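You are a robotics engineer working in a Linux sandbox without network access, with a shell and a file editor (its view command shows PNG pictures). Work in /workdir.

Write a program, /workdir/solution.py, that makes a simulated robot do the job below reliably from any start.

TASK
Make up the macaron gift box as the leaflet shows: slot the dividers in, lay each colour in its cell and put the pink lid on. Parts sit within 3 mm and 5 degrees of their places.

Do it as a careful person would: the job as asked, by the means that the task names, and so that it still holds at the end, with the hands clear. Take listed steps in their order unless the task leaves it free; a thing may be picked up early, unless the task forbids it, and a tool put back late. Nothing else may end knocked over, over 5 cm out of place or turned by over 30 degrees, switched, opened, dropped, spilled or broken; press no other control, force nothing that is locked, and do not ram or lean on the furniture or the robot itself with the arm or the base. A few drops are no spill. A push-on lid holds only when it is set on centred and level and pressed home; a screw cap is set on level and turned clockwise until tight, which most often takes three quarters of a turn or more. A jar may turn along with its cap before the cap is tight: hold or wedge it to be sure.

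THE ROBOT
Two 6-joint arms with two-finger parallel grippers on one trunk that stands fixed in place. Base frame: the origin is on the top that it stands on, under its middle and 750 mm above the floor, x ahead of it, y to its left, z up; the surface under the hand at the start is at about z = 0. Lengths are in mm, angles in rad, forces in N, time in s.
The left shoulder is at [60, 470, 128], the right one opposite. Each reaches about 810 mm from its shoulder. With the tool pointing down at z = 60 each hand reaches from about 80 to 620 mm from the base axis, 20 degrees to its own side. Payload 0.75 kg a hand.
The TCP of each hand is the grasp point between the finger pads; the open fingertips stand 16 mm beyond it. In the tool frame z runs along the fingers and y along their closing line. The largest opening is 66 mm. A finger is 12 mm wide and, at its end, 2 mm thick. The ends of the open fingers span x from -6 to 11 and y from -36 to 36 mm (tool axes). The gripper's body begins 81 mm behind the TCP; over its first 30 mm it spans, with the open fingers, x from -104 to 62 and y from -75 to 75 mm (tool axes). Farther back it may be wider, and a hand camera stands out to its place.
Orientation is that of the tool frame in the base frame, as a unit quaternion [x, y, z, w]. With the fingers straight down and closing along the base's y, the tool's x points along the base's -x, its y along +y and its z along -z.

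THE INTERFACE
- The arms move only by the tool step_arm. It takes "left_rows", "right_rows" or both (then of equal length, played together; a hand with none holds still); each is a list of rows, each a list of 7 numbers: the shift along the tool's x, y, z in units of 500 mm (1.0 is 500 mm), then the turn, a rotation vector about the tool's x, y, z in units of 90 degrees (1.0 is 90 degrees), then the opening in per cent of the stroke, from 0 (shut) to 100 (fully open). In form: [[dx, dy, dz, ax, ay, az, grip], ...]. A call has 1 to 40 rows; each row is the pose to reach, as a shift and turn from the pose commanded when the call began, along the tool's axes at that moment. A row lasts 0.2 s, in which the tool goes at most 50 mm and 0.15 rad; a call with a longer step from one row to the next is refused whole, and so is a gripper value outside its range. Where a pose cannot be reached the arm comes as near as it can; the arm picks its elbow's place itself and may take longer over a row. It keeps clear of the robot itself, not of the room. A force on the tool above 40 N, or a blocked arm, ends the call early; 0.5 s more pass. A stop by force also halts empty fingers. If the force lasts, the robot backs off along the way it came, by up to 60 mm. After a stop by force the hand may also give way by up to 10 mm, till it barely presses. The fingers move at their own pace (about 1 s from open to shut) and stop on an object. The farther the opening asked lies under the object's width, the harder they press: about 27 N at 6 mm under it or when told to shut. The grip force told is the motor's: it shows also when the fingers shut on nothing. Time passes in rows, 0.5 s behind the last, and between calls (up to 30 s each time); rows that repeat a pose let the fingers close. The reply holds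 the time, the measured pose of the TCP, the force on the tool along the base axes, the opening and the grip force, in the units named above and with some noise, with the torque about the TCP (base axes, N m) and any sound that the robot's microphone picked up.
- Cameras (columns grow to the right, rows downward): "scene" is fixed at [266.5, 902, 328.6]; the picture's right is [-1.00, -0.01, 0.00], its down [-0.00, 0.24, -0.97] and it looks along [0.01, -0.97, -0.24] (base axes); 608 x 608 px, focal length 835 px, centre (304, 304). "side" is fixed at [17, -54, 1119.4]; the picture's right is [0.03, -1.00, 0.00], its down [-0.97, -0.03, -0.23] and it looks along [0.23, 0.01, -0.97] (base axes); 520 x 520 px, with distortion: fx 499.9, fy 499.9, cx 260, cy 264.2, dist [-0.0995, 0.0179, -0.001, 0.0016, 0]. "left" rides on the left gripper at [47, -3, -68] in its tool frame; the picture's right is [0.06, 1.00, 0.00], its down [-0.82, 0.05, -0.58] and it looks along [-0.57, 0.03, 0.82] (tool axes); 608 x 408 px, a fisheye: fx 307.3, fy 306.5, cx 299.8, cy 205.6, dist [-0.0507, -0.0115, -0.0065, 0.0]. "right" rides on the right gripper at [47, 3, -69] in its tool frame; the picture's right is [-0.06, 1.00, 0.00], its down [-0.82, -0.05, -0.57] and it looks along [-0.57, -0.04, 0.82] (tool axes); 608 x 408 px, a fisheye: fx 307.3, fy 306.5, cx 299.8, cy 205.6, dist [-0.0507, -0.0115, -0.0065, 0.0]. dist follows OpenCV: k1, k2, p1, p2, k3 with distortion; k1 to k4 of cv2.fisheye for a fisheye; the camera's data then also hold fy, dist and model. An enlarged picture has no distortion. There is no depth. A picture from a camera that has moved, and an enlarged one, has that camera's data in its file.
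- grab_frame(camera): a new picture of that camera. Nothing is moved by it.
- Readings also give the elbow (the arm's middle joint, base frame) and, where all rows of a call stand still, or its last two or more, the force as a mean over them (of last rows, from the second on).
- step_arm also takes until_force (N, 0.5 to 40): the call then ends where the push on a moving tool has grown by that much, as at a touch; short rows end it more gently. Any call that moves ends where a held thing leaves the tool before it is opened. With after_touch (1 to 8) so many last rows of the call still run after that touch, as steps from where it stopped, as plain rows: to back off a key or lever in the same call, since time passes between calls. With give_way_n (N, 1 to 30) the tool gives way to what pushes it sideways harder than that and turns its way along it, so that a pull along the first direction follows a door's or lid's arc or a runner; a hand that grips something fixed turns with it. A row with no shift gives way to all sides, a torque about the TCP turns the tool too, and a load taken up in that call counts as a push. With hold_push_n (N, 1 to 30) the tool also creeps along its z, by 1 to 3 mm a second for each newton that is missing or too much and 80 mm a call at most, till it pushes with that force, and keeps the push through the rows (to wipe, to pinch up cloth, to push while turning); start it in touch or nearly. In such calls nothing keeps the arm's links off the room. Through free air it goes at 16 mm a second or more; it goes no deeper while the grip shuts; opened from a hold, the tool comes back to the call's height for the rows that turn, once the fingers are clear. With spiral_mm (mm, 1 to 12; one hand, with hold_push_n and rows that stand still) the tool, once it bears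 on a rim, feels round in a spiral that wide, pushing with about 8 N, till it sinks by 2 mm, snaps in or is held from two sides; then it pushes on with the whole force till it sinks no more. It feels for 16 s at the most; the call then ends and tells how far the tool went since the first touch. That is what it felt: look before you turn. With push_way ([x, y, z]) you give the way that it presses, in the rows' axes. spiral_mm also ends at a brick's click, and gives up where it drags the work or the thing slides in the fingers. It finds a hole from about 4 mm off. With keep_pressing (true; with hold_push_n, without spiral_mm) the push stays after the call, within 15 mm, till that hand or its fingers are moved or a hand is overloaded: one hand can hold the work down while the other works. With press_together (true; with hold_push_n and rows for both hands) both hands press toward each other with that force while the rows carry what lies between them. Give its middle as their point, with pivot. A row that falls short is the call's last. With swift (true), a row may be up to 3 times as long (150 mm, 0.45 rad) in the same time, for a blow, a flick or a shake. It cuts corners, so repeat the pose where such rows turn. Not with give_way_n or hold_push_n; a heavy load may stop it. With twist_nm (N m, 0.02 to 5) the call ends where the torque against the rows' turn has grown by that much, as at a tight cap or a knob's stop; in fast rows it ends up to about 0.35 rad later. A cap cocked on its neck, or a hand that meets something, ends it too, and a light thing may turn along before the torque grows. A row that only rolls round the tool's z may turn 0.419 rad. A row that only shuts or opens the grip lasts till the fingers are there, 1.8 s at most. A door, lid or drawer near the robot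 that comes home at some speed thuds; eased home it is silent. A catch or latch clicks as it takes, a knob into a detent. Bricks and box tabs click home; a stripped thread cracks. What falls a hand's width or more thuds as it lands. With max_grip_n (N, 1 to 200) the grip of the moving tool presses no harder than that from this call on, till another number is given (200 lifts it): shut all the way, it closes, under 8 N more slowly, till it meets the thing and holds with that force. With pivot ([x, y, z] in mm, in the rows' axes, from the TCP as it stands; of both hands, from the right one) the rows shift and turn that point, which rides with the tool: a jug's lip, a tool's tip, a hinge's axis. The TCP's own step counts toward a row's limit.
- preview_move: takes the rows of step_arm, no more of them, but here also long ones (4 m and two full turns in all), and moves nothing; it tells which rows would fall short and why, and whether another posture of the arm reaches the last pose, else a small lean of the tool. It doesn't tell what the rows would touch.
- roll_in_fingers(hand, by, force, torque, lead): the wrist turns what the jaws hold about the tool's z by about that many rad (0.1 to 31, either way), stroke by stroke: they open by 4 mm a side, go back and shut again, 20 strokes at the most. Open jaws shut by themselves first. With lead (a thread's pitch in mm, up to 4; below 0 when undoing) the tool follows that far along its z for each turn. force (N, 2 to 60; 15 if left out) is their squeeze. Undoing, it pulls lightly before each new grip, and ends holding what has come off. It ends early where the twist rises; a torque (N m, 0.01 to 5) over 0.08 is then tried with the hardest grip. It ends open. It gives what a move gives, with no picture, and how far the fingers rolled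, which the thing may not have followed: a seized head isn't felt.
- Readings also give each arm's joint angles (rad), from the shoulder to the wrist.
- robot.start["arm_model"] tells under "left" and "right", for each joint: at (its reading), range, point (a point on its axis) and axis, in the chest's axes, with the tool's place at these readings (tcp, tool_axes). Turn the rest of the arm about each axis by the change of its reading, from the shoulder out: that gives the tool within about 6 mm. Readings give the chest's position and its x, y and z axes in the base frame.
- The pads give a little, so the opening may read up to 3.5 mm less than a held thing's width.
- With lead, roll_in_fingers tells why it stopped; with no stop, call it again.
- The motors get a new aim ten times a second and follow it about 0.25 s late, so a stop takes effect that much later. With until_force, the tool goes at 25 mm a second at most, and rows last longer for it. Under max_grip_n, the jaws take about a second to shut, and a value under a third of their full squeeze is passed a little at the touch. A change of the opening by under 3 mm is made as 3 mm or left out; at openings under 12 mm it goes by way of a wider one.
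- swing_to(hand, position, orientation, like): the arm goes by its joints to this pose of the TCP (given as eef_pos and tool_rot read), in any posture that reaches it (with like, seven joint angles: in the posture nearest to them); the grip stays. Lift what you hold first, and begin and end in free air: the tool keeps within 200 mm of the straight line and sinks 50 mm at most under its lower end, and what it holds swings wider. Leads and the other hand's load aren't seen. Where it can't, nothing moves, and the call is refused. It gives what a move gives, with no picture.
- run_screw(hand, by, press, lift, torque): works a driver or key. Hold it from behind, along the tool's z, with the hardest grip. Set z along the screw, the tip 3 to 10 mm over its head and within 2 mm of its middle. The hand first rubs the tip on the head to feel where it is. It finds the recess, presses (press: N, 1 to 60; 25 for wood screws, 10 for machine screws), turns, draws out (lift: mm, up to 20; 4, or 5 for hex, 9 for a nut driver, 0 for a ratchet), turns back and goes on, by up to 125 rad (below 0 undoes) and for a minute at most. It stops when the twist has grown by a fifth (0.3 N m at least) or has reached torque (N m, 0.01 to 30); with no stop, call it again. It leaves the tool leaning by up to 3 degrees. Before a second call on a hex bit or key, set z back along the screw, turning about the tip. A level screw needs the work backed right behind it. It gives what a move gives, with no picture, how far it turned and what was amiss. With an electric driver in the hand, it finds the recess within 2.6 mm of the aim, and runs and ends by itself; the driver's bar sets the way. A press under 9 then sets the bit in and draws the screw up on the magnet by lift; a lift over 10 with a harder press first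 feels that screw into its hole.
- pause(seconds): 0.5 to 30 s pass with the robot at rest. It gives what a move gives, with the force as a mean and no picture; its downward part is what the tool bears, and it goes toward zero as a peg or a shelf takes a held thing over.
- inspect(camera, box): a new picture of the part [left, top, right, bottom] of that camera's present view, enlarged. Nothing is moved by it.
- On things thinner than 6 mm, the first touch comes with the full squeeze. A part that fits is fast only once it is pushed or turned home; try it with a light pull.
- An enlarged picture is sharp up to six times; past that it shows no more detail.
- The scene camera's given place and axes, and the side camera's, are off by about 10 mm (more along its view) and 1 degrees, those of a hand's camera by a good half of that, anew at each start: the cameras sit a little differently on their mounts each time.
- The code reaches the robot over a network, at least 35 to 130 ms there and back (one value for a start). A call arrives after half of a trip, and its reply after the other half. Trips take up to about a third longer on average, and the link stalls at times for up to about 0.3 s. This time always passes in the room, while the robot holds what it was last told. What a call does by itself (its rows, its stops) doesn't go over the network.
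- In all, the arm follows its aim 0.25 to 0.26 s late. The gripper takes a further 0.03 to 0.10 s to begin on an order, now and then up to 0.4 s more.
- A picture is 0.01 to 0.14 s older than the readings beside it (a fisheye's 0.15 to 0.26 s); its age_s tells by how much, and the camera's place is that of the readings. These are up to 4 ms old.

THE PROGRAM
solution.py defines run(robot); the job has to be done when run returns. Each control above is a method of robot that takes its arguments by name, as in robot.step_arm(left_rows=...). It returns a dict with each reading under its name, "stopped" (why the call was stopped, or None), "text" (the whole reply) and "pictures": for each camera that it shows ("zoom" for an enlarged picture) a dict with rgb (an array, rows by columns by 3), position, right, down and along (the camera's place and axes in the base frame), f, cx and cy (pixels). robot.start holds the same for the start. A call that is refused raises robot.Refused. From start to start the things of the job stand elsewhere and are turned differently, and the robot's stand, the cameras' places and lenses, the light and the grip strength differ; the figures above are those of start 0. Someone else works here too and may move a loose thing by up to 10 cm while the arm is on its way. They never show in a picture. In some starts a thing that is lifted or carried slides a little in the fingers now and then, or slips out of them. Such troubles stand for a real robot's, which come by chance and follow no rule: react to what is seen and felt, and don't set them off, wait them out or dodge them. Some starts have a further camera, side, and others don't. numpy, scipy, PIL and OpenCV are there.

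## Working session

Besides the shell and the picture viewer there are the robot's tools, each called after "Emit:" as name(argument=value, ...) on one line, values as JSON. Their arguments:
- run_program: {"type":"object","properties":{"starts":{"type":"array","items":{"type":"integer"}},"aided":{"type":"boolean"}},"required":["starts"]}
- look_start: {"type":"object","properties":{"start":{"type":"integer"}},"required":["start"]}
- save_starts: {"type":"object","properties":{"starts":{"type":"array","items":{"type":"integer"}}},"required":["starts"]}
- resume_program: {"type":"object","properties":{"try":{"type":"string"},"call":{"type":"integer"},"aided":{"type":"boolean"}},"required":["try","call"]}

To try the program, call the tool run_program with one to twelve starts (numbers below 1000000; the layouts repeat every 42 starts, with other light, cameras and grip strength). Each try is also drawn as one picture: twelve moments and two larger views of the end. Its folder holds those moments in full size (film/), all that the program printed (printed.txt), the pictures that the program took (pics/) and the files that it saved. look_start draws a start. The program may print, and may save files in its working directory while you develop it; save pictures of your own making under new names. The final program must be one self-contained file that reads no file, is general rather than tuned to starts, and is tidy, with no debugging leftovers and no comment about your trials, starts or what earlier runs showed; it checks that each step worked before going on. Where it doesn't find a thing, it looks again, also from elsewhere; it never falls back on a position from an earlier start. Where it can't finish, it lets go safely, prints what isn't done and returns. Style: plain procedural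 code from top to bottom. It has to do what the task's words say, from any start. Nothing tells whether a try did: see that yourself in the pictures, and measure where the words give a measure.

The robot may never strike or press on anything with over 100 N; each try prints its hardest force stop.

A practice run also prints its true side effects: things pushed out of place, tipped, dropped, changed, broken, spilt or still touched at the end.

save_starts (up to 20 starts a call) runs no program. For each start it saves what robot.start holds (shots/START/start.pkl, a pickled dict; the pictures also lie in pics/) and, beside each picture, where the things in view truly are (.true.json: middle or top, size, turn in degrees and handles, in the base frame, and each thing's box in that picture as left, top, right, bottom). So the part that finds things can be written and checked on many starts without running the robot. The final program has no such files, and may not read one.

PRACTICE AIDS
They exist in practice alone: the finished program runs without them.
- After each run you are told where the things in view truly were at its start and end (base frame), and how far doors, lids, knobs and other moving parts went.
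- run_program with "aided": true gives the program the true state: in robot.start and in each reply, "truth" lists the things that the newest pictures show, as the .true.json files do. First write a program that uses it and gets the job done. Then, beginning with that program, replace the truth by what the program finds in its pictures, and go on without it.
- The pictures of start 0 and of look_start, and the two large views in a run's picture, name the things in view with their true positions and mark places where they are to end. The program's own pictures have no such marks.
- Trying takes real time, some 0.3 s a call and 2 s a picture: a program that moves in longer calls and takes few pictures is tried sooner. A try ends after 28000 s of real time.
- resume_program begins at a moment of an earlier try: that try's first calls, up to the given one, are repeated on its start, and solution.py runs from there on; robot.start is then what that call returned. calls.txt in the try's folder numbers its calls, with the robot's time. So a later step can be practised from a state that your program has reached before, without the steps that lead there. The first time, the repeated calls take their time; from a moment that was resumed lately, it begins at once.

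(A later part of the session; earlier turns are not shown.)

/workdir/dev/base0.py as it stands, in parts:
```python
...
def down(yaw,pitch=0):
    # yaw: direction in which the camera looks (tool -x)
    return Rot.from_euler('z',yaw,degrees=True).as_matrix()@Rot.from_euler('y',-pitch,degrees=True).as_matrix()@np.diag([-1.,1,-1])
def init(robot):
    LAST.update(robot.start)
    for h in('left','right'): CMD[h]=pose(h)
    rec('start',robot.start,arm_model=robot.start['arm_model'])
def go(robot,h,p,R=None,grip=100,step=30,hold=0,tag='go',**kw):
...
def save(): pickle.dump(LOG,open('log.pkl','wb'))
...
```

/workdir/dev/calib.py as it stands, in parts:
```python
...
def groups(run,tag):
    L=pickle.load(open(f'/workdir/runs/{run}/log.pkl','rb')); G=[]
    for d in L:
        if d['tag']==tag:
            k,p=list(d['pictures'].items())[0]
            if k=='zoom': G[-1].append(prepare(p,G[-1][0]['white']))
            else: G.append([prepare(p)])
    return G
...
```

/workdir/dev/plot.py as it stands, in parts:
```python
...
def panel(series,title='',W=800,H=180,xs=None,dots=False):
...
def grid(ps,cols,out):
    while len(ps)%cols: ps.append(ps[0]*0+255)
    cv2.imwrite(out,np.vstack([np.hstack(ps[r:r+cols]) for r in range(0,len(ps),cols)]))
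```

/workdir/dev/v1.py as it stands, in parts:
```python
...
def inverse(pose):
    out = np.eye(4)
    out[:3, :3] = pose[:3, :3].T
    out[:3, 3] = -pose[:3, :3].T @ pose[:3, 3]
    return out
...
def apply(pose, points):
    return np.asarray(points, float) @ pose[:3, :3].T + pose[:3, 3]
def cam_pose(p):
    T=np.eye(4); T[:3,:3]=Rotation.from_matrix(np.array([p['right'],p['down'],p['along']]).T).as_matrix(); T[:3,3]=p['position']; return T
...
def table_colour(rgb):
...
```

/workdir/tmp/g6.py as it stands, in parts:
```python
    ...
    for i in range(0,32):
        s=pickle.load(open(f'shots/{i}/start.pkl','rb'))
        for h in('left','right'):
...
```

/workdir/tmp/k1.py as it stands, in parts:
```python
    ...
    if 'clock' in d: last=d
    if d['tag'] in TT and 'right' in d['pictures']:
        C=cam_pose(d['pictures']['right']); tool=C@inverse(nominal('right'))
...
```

Emit:
run_program(starts=[2])

```text
start 2: the program ran to its end; ended at 148 s after 97 calls; force stops 0; side effects: none; picture: runs/009_start2/film.png
truly, at the start (base frame, mm): gift box middle [344.0, -16.0, 13.0], turned 180.0 degrees; long divider middle [315.0, -219.0, 20.0], turned -67.0 degrees; short divider middle [227.0, -256.0, 20.0], turned -67.0 degrees; short divider middle [256.0, -243.0, 20.0], turned -67.0 degrees; short divider middle [286.0, -231.0, 20.0], turned -67.0 degrees; red macaron middle [279.0, 275.0, 17.0], turned -76.0 degrees; orange macaron middle [367.0, 222.0, 17.0], turned -39.0 degrees; blue macaron middle [191.0, 328.0, 17.0], turned -2.0 degrees; beige macaron middle [225.0, 187.0, 17.0], turned 35.0 degrees; blue macaron middle [296.0, 204.0, 17.0], turned -65.0 degrees; beige macaron middle [261.0, 346.0, 17.0], turned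 -28.0 degrees; red macaron middle [350.0, 293.0, 17.0], turned 9.0 degrees; orange macaron middle [208.0, 258.0, 17.0], turned 46.0 degrees; gift box lid middle [479.0, -381.0, 26.0], turned -108.0 degrees; square tray middle [279.0, 275.0, 6.0], turned -76.0 degrees; black macaron middle [332.0, 363.0, 17.0], turned -76.0 degrees
truly, at the end (base frame, mm): gift box middle [344.0, -16.0, 13.0], turned 180.0 degrees; long divider middle [315.0, -219.0, 20.0], turned -67.0 degrees; short divider middle [227.0, -256.0, 20.0], turned -67.0 degrees; short divider middle [256.0, -243.0, 20.0], turned -67.0 degrees; short divider middle [286.0, -231.0, 20.0], turned -67.0 degrees; red macaron middle [279.0, 275.0, 17.0], turned -76.0 degrees; orange macaron middle [367.0, 222.0, 17.0], turned -39.0 degrees; blue macaron middle [191.0, 328.0, 17.0], turned -2.0 degrees; beige macaron middle [225.0, 187.0, 17.0], turned 35.0 degrees; blue macaron middle [296.0, 204.0, 17.0], turned -65.0 degrees; beige macaron middle [261.0, 346.0, 17.0], turned -28.0 degrees; red macaron middle [350.0, 293.0, 17.0], turned 9.0 degrees; orange macaron middle [208.0, 258.0, 17.0], turned 46.0 degrees; gift box lid middle [479.0, -381.0, 26.0], turned -108.0 degrees; divider rack middle [271.0, -237.0, 8.0], turned -67.0 degrees; square tray middle [279.0, 275.0, 6.0], turned -76.0 degrees
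```

View /workdir/tmp/a.png

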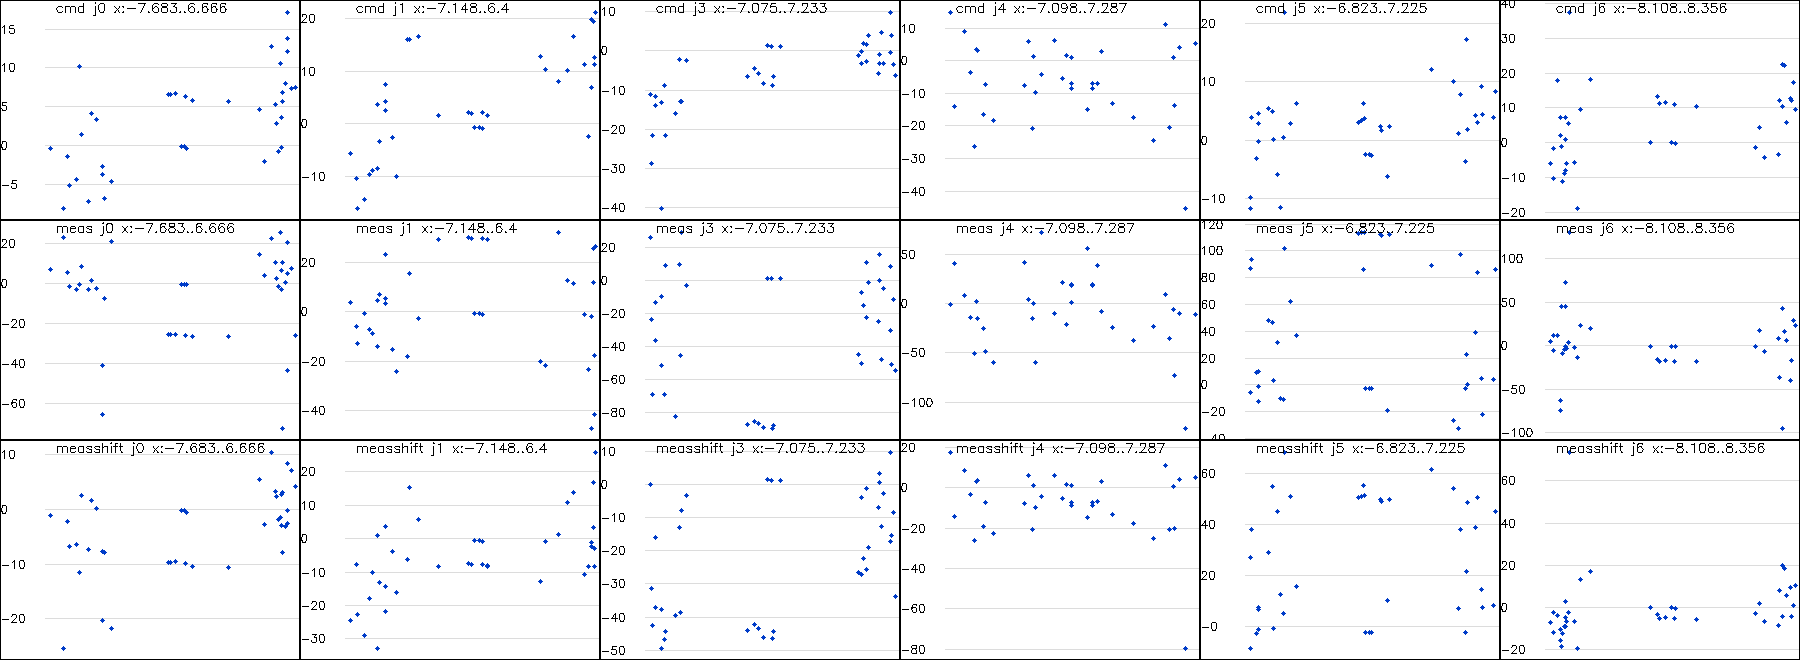

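```bash
cd /workdir; cat > tmp/h4.py <<'E'
import sys; sys.path.insert(0,'dev'); import pickle; from kin import *
np.set_printoptions(precision=1,suppress=True,linewidth=200)
J=[0,1,3,4,5,6]
run,h='009_start2','right'
L=pickle.load(open(f'runs/{run}/log.pkl','rb')); m=L[0]['arm_model'][h]
for d in L:
    if 'clock' not in d or d['tag']=='away': continue
    p,R=np.array(d[h+'_eef_pos']),Rot.from_quat(d[h+'_tool_rot']).as_matrix(); q=np.array(d[h+'_joint angles']); c=ik(m,*d['cmd'][h],q)
    print(d['tag'],p-d['cmd'][h][0],1e3*Rot.from_matrix(R@d['cmd'][h][1].T).as_rotvec(),(q-c)[J]*1e3,np.array(d[h+'_force']))
E
python3 tmp/h4.py
```

```text
start [0. 0. 0.] [0. 0. 0.] [-0.8 -1.9  3.6 -0.2 -2.2 -1.9] [0.3 0.6 0.2]
go [-1.4  0.9 -0.8] [-4.  4.  2.] [ 2.6  2.4 -1.6 -0.7  4.2  2.7] [2.7 3.8 0.5]
zero [-1.4  0.8 -0.8] [-4.  4.  2.] [ 2.6  2.4 -1.6 -0.7  4.2  2.7] [2. 3. 1.]
zero [-1.5  0.7 -0.8] [-4.  4.  2.] [ 2.6  2.4 -1.6 -0.7  4.2  2.7] [1.6 3.1 0. ]
zero [-1.5  0.6 -0.8] [-4.  4.  2.] [ 2.6  2.4  0.4 -0.7  4.2  2.7] [1.7 2.5 1.5]
zero [-1.5  0.5 -0.8] [-4.  4.  0.] [ 2.6  2.4  0.4 -0.7  4.2  2.7] [ 1.9  3.  -0.3]
zero [-1.5  0.4 -0.8] [-4.  4.  0.] [ 2.6  2.4  0.4 -0.7  2.2  2.7] [ 1.7  2.2 -0.2]
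zero [-1.4  0.3 -1. ] [-4.  4.  0.] [ 2.6  2.4  0.4 -0.7  2.2  2.7] [1.1 2.9 0. ]
zero [-1.5  0.2 -1. ] [-4.  4.  0.] [ 2.6  2.4  0.4 -0.7  2.2  2.7] [ 1.9  2.6 -0.2]
zero [-1.5  0.2 -1. ] [-4.  4.  0.] [2.6 0.4 0.4 1.3 2.2 2.7] [0.7 2.7 0.4]
zero [-1.5  0.1 -1. ] [-4.  4.  0.] [2.6 0.4 1.4 1.3 2.2 2.7] [1.3 2.1 0.6]
zero [-1.5  0.  -1. ] [-4.  4.  0.] [2.6 0.4 1.4 1.3 2.2 2.7] [1.2 2.8 0.5]
zero [-1.5 -0.1 -0.9] [-4.  4.  0.] [2.6 0.4 1.4 1.3 2.2 2.7] [ 1.4  2.6 -0.8]
zero [-1.5 -0.1 -0.9] [-4.  4.  0.] [2.6 0.4 1.4 1.3 2.2 2.7] [2.2 2.7 0.2]
tiny [-1.5 -0.2 -0.9] [-4.  4.  0.] [2.6 0.4 1.4 1.3 2.2 2.7] [0.7 2.5 0.4]
tiny [-1.5 -0.2 -0.9] [-4.  4.  0.] [2.7 0.4 1.4 1.3 2.2 2.7] [ 1.6  1.4 -0.7]
tiny [-1.5 -0.3 -0.6] [-4.  4.  0.] [2.6 0.4 1.4 1.3 2.2 2.7] [ 1.5  2.2 -1.8]
tiny [-1.5 -0.3 -0.5] [-4.  4.  0.] [ 1.7 -0.6  1.4  1.3  2.2  2.7] [ 1.5  2.1 -0.1]
tiny [-1.5 -0.4 -0.5] [-4.  4.  0.] [ 1.6 -0.6  3.4  1.3  2.2  2.7] [ 1.   2.4 -0.6]
tiny [-1.5 -0.4 -0.5] [-4.  4.  0.] [ 1.7 -0.6  3.4  1.3  2.2  2.7] [0.7 1.4 0. ]
tiny [-1.5 -0.5 -0.4] [-4.  4.  0.] [ 1.6 -0.6  3.4  1.3  2.2  2.7] [1.2 1.6 0. ]
tiny [-1.5 -0.5 -0.4] [-4.  4.  0.] [ 1.7 -0.6  3.4  1.3  2.2  2.7] [ 0.8  1.1 -0.5]
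tiny [-1.5 -0.6 -0.4] [-4.  4.  0.] [ 1.6 -0.6  3.4  1.3  2.2  2.7] [ 1.3  1.1 -0.8]
tiny [-1.5 -0.6 -0.3] [-4.  4.  0.] [ 1.7 -0.6  3.4  1.3  2.2  2.7] [ 1.   1.5 -0.6]
tiny [-1.5 -0.6 -0.3] [-4.  4.  0.] [ 1.6 -0.6  3.4  1.3  2.2  2.7] [ 0.5  2.  -1.1]
tiny [-1.5 -0.7 -0.3] [-4.  4.  0.] [ 1.7 -0.6  3.4  1.3  2.2  0.7] [0.9 1.6 0.9]
back0 [ 1.8  0.3 -2.5] [-6.  4.  0.] [-4.4 11.4 -5.6  1.3  0.2 -3.3] [2.2 3.6 0.7]
back0 [ 2.1 -0.1 -3. ] [-4.  4.  0.] [-4.4 11.4 -5.6  1.3  0.2 -4.3] [ 2.3  3.  -0.2]
back0 [ 2.3  0.1 -1.3] [-4.  4.  0.] [-4.4  9.4 -8.6  1.3  5.2 -4.3] [2.9 2.9 1. ]
back0 [ 1.5  0.1 -1.8] [-4.  4.  0.] [-4.4  7.4 -5.6  1.3  2.2 -4.3] [1.1 2.9 0.2]
back0 [ 2.2  0.9 -2.7] [-4.  4.  0.] [-4.4 13.4 -8.6  1.3  2.2 -4.3] [ 1.4  2.8 -0.1]
back0 [ 1.4  0.2 -3.3] [-4.  4.  0.] [-4.4  9.4 -1.6  1.3 -1.8 -4.3] [ 2.5  3.2 -0.3]
back0 [ 1.  -0.7 -0.7] [-4.  6.  0.] [-4.4  4.4 -3.6  1.3  5.2 -4.3] [ 3.2  3.6 -0.1]
back0 [ 2.3  0.9 -1.6] [-4.  6.  0.] [ -4.4  13.4 -10.6   1.3   4.2  -4.3] [2.8 3.7 0.2]
back0 [ 1.6  0.2 -1.6] [-4.  6.  0.] [-4.4  9.4 -6.6  1.3  4.2 -4.3] [ 3.1  3.9 -0.1]
back0 [ 1.7  0.  -0.6] [-6.  6.  0.] [-4.4  7.4 -8.6  1.3  7.2 -4.3] [ 2.6  3.5 -0.3]
back0 [ 1.7 -1.  -2.3] [-4.  4.  0.] [-5.4  6.4 -1.6  1.3  0.2 -4.3] [2.6 2.4 0.1]
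back0 [ 2.9  0.1 -2.7] [-4.  6.  0.] [-5.4 11.4 -6.6  1.3  2.2 -4.3] [2.5 4.  0.4]
back4 [ 2.  -0.9 -3.3] [-4.  4.  0.] [-5.4  7.4  0.4  1.3 -2.8 -4.3] [1.6 3.7 0.2]
back4 [ 2.2 -0.5 -2.4] [-4.  4.  0.] [-5.4  7.4 -3.6  1.3  0.2 -4.3] [2.2 3.7 0.4]
back4 [ 1.6 -0.3 -2.3] [-4.  4.  0.] [-4.4  7.4 -3.6  1.3  2.2 -4.3] [2.2 2.6 0.2]
back4 [ 1.9 -0.3 -3.2] [-4.  4.  0.] [-5.4  9.4 -1.6  1.3 -1.8 -4.3] [3.3 3.5 0.4]
back4 [ 2.4  0.5 -1.6] [-4.  6.  0.] [ -4.4  11.4 -10.6   1.3   4.2  -4.3] [2.1 2.9 0. ]
back4 [ 2.5  1.3 -2.9] [-4.  4.  0.] [ -4.4  14.4 -10.6   1.3   0.2  -4.3] [2.8 2.6 0.5]
back4 [ 1.6  0.1 -2.9] [-4.  6.  0.] [-4.4  9.4 -3.6  1.3 -1.8 -4.3] [1.9 2.9 1. ]
back4 [ 1.8 -0.6 -1.5] [-4.  4.  0.] [-5.4  6.4 -5.6  1.3  4.2 -6.3] [2.6 3.5 0.2]
back4 [ 1.7 -0.4 -1.7] [-4.  6.  0.] [-4.4  7.4 -5.6  1.3  2.2 -4.3] [ 3.1  3.4 -0.3]
back4 [ 2.7  0.1 -1.2] [-4.  6.  0.] [ -5.4   9.4 -10.6   1.3   5.2  -4.3] [2.3 2.9 0.4]
back4 [ 3.6  1.3 -1.5] [-4.  6.  0.] [ -5.4  14.4 -15.6   1.3   5.2  -6.3] [2.2 3.5 0.4]
back4 [ 2.2  0.  -3.3] [-4.  4.  0.] [-5.4 11.4 -5.6  1.3 -1.8 -6.3] [ 3.7  3.6 -0.5]
far [-7.  -0.5 -6.7] [ -4.  -2. -52.] [ 14.6  -5.6  33.4  -3.7 -23.8  68.7] [ 2.8  3.2 -0.5]
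far [-10.2   1.6  -7.9] [ -6.   0. -54.] [ 23.6  -4.6  33.4  -3.7 -23.8  78.7] [2.3 3.5 0.2]
far [-10.   -0.9  -9.4] [ -4.  -4. -52.] [ 20.6  -9.6  47.4  -3.7 -34.8  75.7] [2.5 3.8 0.2]
far [-9.5  0.5 -8.8] [ -6.   0. -56.] [ 21.6  -4.6  36.4  -3.7 -27.8  77.7] [2.1 3.  0.4]
far [-10.3  -1.9  -7. ] [ -2.  -2. -54.] [ 18.6 -16.6  47.4  -2.7 -30.8  73.7] [2.7 3.  0.2]
far [-7.7 -1.5 -6.2] [ -6.   0. -54.] [ 14.6  -7.6  33.4  -3.7 -20.8  70.7] [3.2 3.4 0.3]
far [-9.9 -0.9 -8.4] [ -4.  -4. -56.] [ 20.6 -11.6  45.4  -3.7 -32.8  77.7] [ 3.3  3.2 -0.2]
far [-10.6  -0.3  -9.6] [ -2.   0. -58.] [ 21.6  -9.6  47.4  -0.7 -36.8  78.7] [2.9 3.5 0.1]
far [-8.6 -1.7 -8.5] [  0.  -4. -56.] [ 16.6 -12.6  47.4  -3.7 -37.8  73.7] [3.3 3.5 0.9]
far [-8.8 -1.6 -6.6] [  0.   0. -58.] [ 14.6 -12.6  42.4  -0.7 -29.8  73.7] [2.5 2.5 0.1]
pause [-8.9 -1.7 -6.7] [  0.   0. -58.] [ 14.6 -12.6  43.4  -0.7 -29.8  73.7] [ 3.2  3.4 -0.1]
pause [-9.1 -1.8 -6.7] [  0.   0. -58.] [ 14.6 -14.6  43.4  -0.7 -29.8  73.7] [3.5 2.7 0.6]
pause [-9.4 -2.  -6.9] [  0.   0. -58.] [ 16.6 -14.6  45.4  -0.7 -29.8  73.7] [ 2.   2.4 -0.9]
pause [-9.8 -2.2 -6.8] [  0.   0. -56.] [ 16.6 -16.6  45.4  -0.7 -29.8  73.7] [2.9 2.5 0. ]
```

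```bash
cd /workdir; cat dev/base0.py > solution.py; cat >> solution.py <<'E'
def run(robot):
    init(robot); h='right'
    P=np.array([300,-150,180.]); u=np.array([-.7,.1,-.7])
    go(robot,h,P,down(0),hold=3)
    for st in(0.1,0.25,0.5,1,2,4):
        Q=P.copy(); go(robot,h,P-u*20); go(robot,h,P,step=5,tag='first')
        for k in range(16): Q=Q+u*st; go(robot,h,Q,tag='s%g'%st)
    Q=P.copy(); go(robot,h,P-u*20); go(robot,h,P,step=5,tag='first')
    for k in range(16): Q=Q+u*4; go(robot,h,Q,tag='rows',step=0.5)
    Q=P.copy(); go(robot,h,P-u*20); go(robot,h,P,step=5,tag='first')
    for k in range(16): Q=Q+u*4; go(robot,h,Q,tag='force',until_force=20)
    r=go(robot,h,[500,0,220],step=40); print(r['text'])
    save()
E
cat > tmp/h5.py <<'E'
import sys; sys.path.insert(0,'dev'); import pickle,glob; from kin import *; from plot import *
J=[0,1,3,4,5,6]; h='right'
L=pickle.load(open(sorted(glob.glob('runs/*/log.pkl'))[-1],'rb')); m=L[0]['arm_model'][h]; G={}
for d in L:
    if 'clock' not in d or d['tag'] in('go','start','first'): continue
    G.setdefault(d['tag'],[]).append(np.array(d[h+'_eef_pos'])-d['cmd'][h][0])
grid([panel(list((np.array(v)-v[0]).T),k,W=440,H=260) for k,v in G.items()],4,'tmp/a.png')
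E
```

```text
(no output)
```

Emit:
run_program(starts=[2])

```text
start 2: the program ran to its end; ended at 143 s after 146 calls; force stops 0; side effects: none; picture: runs/010_start2/film.png
truly, at the start (base frame, mm): gift box middle [344.0, -16.0, 13.0], turned 180.0 degrees; long divider middle [315.0, -219.0, 20.0], turned -67.0 degrees; short divider middle [227.0, -256.0, 20.0], turned -67.0 degrees; short divider middle [256.0, -243.0, 20.0], turned -67.0 degrees; short divider middle [286.0, -231.0, 20.0], turned -67.0 degrees; red macaron middle [279.0, 275.0, 17.0], turned -76.0 degrees; orange macaron middle [367.0, 222.0, 17.0], turned -39.0 degrees; blue macaron middle [191.0, 328.0, 17.0], turned -2.0 degrees; beige macaron middle [225.0, 187.0, 17.0], turned 35.0 degrees; blue macaron middle [296.0, 204.0, 17.0], turned -65.0 degrees; beige macaron middle [261.0, 346.0, 17.0], turned -28.0 degrees; red macaron middle [350.0, 293.0, 17.0], turned 9.0 degrees; orange macaron middle [208.0, 258.0, 17.0], turned 46.0 degrees; gift box lid middle [479.0, -381.0, 26.0], turned -108.0 degrees; square tray middle [279.0, 275.0, 6.0], turned -76.0 degrees; black macaron middle [332.0, 363.0, 17.0], turned -76.0 degrees
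truly, at the end (base frame, mm): gift box middle [344.0, -16.0, 13.0], turned 180.0 degrees; long divider middle [315.0, -219.0, 20.0], turned -67.0 degrees; short divider middle [227.0, -256.0, 20.0], turned -67.0 degrees; short divider middle [256.0, -243.0, 20.0], turned -67.0 degrees; short divider middle [286.0, -231.0, 20.0], turned -67.0 degrees; red macaron middle [279.0, 275.0, 17.0], turned -76.0 degrees; orange macaron middle [367.0, 222.0, 17.0], turned -39.0 degrees; blue macaron middle [191.0, 328.0, 17.0], turned -2.0 degrees; beige macaron middle [225.0, 187.0, 17.0], turned 35.0 degrees; blue macaron middle [296.0, 204.0, 17.0], turned -65.0 degrees; beige macaron middle [261.0, 346.0, 17.0], turned -28.0 degrees; red macaron middle [350.0, 293.0, 17.0], turned 9.0 degrees; orange macaron middle [208.0, 258.0, 17.0], turned 46.0 degrees; gift box lid middle [479.0, -381.0, 26.0], turned -108.0 degrees; square tray middle [279.0, 275.0, 6.0], turned -76.0 degrees; black macaron middle [332.0, 363.0, 17.0], turned -76.0 degrees
clock: 142.9
left_eef_pos: [358.4, 214.5, 210.3]
left_tool_rot: [0.003, 1.0, 0.006, -0.009]
left_force: [0.3, 0.2, 0.4]
left_ft_torque: [0.03, 0.01, -0.02]
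left_finger_gap: 65.9
left_grasp_force: 0.0
left_joint angles: [0.707, 0.127, 0.0, 1.47, 0.003, 1.566, 0.7]
left_elbow: [133.9, 406.9, 417.9]
right_eef_pos: [408.2, -50.9, 191.0]
right_tool_rot: [0.001, 1.0, 0.0, -0.001]
right_force: [-2.4, -3.3, -0.2]
right_ft_torque: [0.02, -0.02, -0.06]
right_finger_gap: 65.9
right_grasp_force: 0.1
right_joint angles: [0.876, 0.888, 0.0, 0.272, 0.002, 1.983, 0.88]
right_elbow: [233.1, -262.1, 271.0]
right hand out of reach, approached as far as the arm can: row 6 (row 6: the arm is stretched; short by 34.0 mm and 0.0 rad)
right joints allow a turn about the tool's z of: [2.094, -3.84]
chest position: [-0.0, -0.0, 128.1]
chest axes: [[1.0, 0.0, 0.0], [0.0, 1.0, 0.0], [0.0, 0.0, 1.0]]
```

```bash
cd /workdir; python3 tmp/h5.py
```

```text
(no output)
```

View /workdir/tmp/a.png

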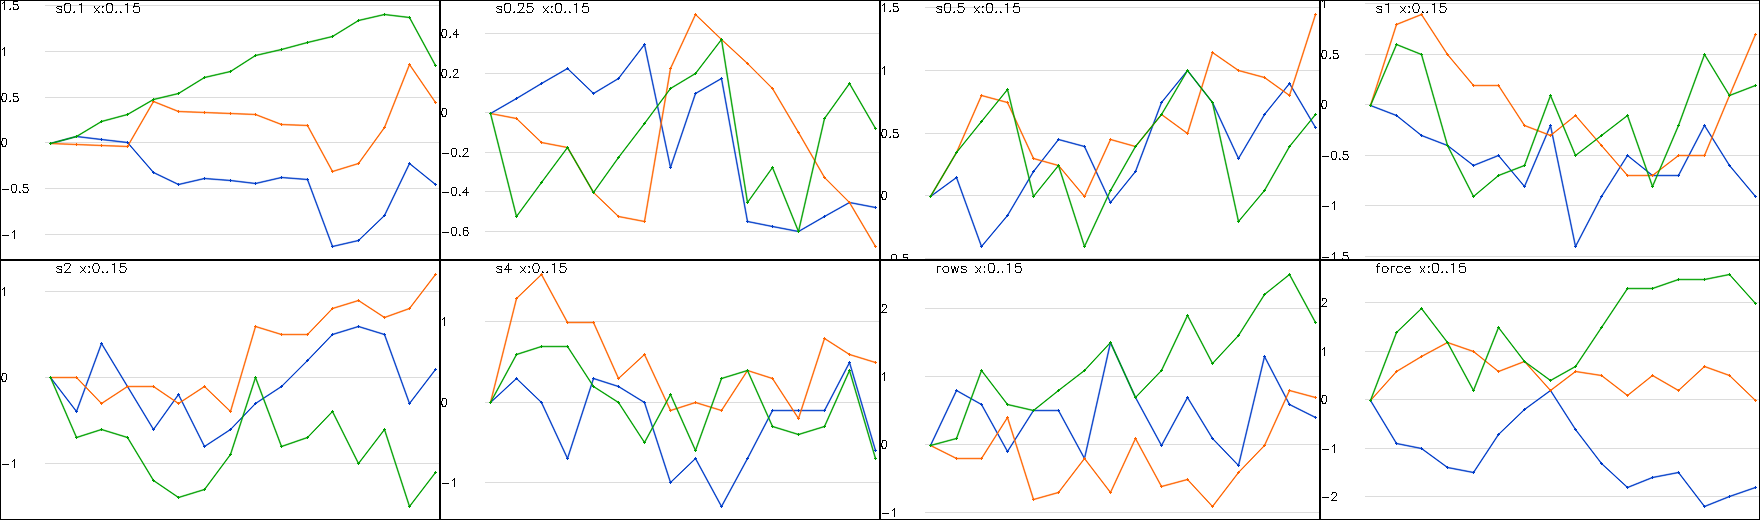

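```bash
cd /workdir; cat > tmp/v2.py <<'E'
import sys; sys.path.insert(0,'dev'); from calib import *
G=groups('006_start0','mac')
ims=[cv2.resize(v['rgb'][...,::-1],None,fx=1,fy=1) for g in G for v in g]
ims=[cv2.copyMakeBorder(i,0,608-i.shape[0],0,0,0) for i in ims]; ims.append(ims[0]*0)
cv2.imwrite('tmp/a.png',np.vstack([np.hstack(ims[:3]),np.hstack(ims[3:6])]))
for tag in('box','lid','rack'):
    for g in groups('006_start0',tag)[:5]:
        w=g[0]['white']; w2=table_colour(g[1]['rgb']); print(tag,w,np.log(w/w[1])[[0,2]],w2,np.log(w2/w2[1])[[0,2]])
E
python3 tmp/v2.py
```

```text
box [143.05 167.38 147.63] [-0.16 -0.13] [149.12 174.24 153.43] [-0.16 -0.13]
box [137.39 161.05 142.26] [-0.16 -0.12] [134.85 157.24 138.24] [-0.15 -0.13]
box [146.21 170.8  151.08] [-0.16 -0.12] [146.16 170.53 150.22] [-0.15 -0.13]
box [147.68 172.22 152.61] [-0.15 -0.12] [153.46 178.3  157.39] [-0.15 -0.12]
box [157.36 182.67 162.27] [-0.15 -0.12] [142.75 166.68 146.68] [-0.15 -0.13]
lid [142.79 165.82 146.45] [-0.15 -0.12] [144.14 165.53 147.57] [-0.14 -0.11]
lid [150.7  175.22 155.14] [-0.15 -0.12] [138.82 160.68 142.63] [-0.15 -0.12]
lid [150.09 174.58 154.15] [-0.15 -0.12] [142.4  164.4  145.56] [-0.14 -0.12]
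lid [130.16 151.42 132.83] [-0.15 -0.13] [134.1  155.93 136.29] [-0.15 -0.13]
lid [146.56 170.36 150.16] [-0.15 -0.13] [135.29 157.17 138.01] [-0.15 -0.13]
rack [138.88 161.95 142.64] [-0.15 -0.13] [122.87 144.1  126.16] [-0.16 -0.13]
rack [145.1  168.92 149.03] [-0.15 -0.13] [135.69 158.53 139.29] [-0.16 -0.13]
rack [148.08 172.17 152.37] [-0.15 -0.12] [140.65 163.24 144.48] [-0.15 -0.12]
rack [151.2  175.38 155.84] [-0.15 -0.12] [122.1  142.47 125.45] [-0.15 -0.13]
rack [131.35 152.39 135.35] [-0.15 -0.12] [149.18 172.28 153.89] [-0.14 -0.11]
```

View /workdir/tmp/a.png

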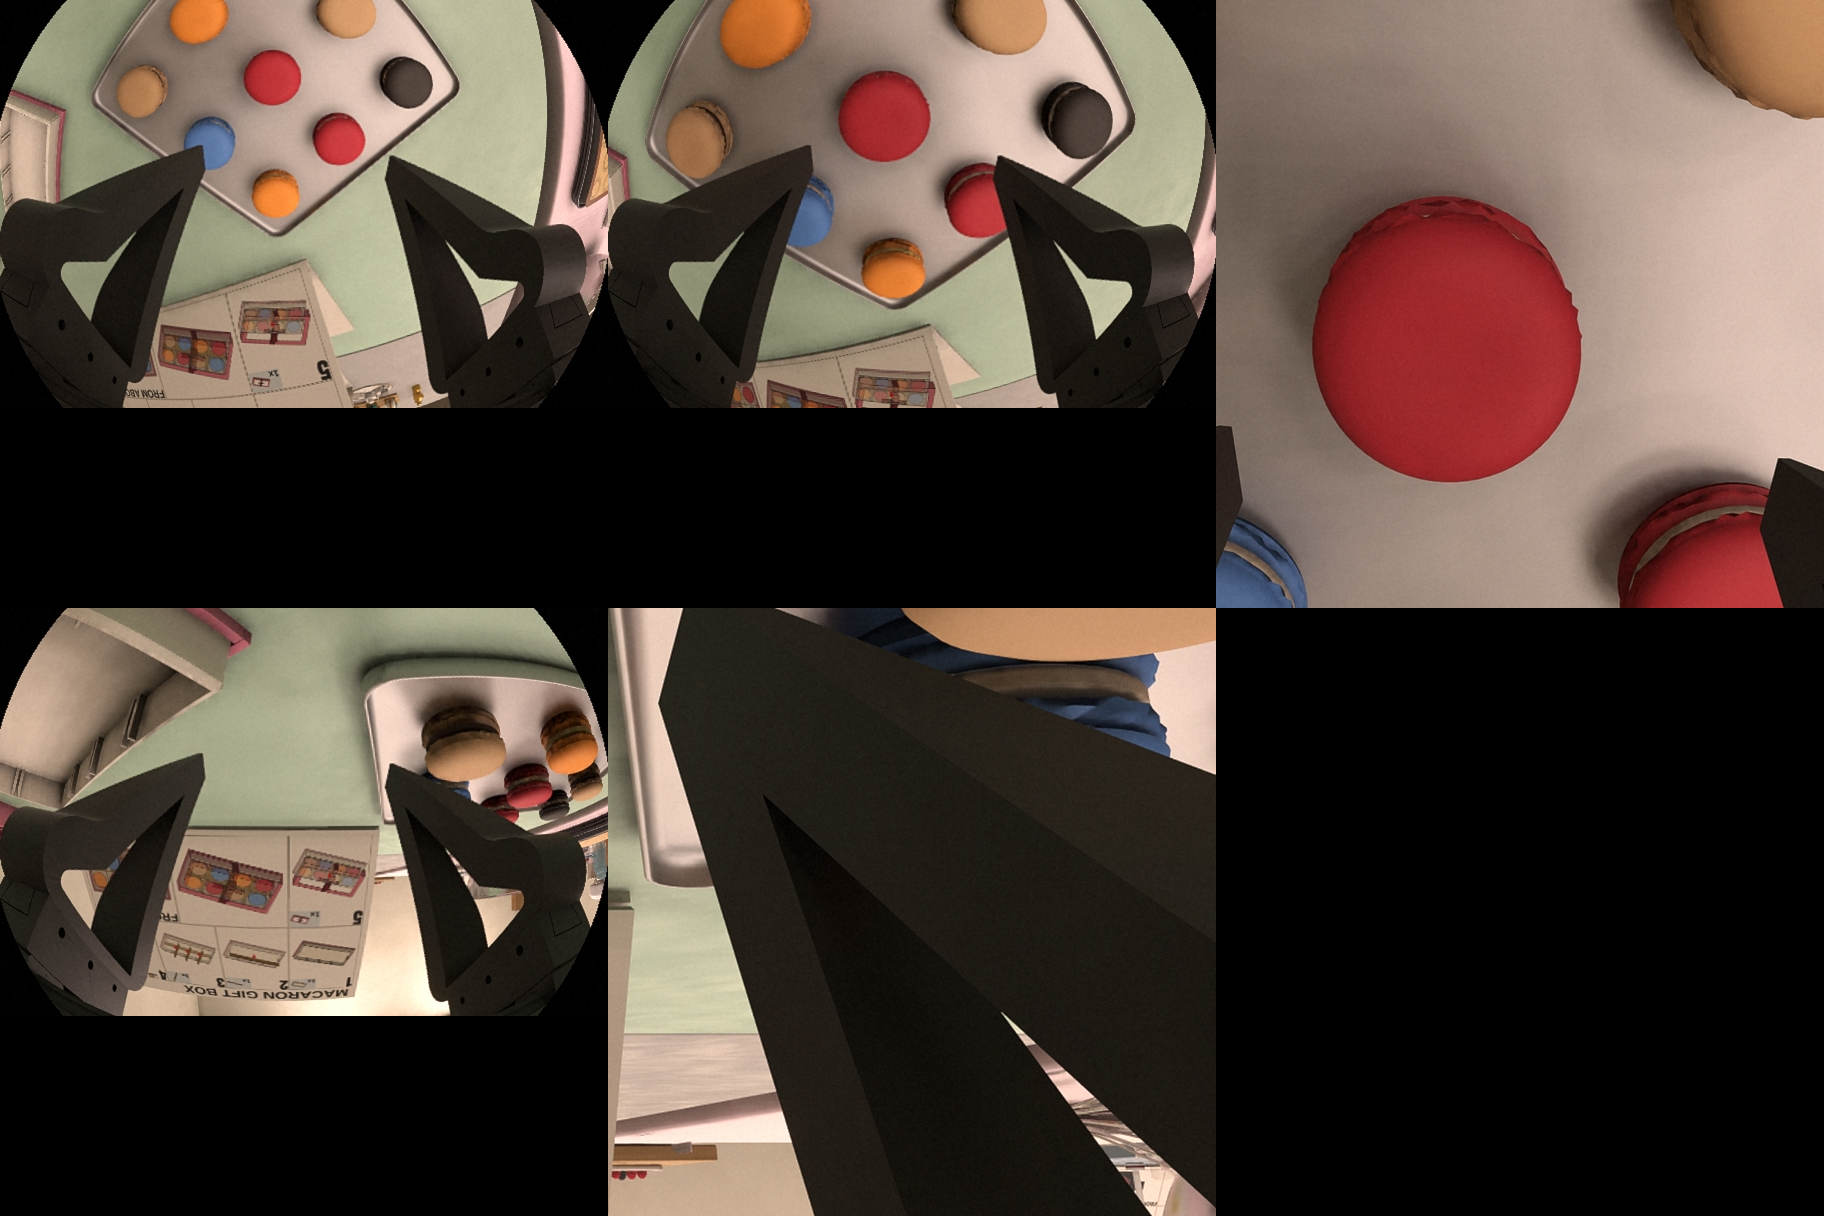

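```bash
cd /workdir; cat > tmp/o1.py <<'E'
import sys; sys.path.insert(0,'dev'); from calib import *
ims=[]
for i in range(0,32):
    s=pickle.load(open(f'shots/{i}/start.pkl','rb')); p=s['pictures']['side']
    X,Y=np.meshgrid(np.arange(900,-100,-4.5),np.arange(600,-650,-4.5),indexing='ij'); P=np.stack([X,Y,0*X],-1).reshape(-1,3)
    c=apply(inverse(cam_pose(p)),P); K=np.array([[p['f'],0,p['cx']],[0,p.get('fy',p['f']),p['cy']],[0,0,1]])
    uv=cv2.projectPoints(c,np.zeros(3),np.zeros(3),K,np.array(p.get('dist',[0]*5),float))[0].reshape(*X.shape,2).astype(np.float32)
    im=cv2.remap(p['rgb'][...,::-1],uv[...,0],uv[...,1],1)
    for x in(400,500,600): cv2.line(im,(0,int((900-x)/4.5)),(12,int((900-x)/4.5)),(0,0,255)); cv2.line(im,(130,int((900-x)/4.5)),(136,int((900-x)/4.5)),(0,0,255))
    cv2.putText(im,str(i),(3,14),0,.5,(0,255,255),2); ims.append(im)
ims+=[ims[0]*0]*3
cv2.imwrite('tmp/a.png',np.vstack([np.hstack(ims[a:a+7]) for a in range(0,35,7)]))
E
python3 tmp/o1.py
```

```text
(no output)
```

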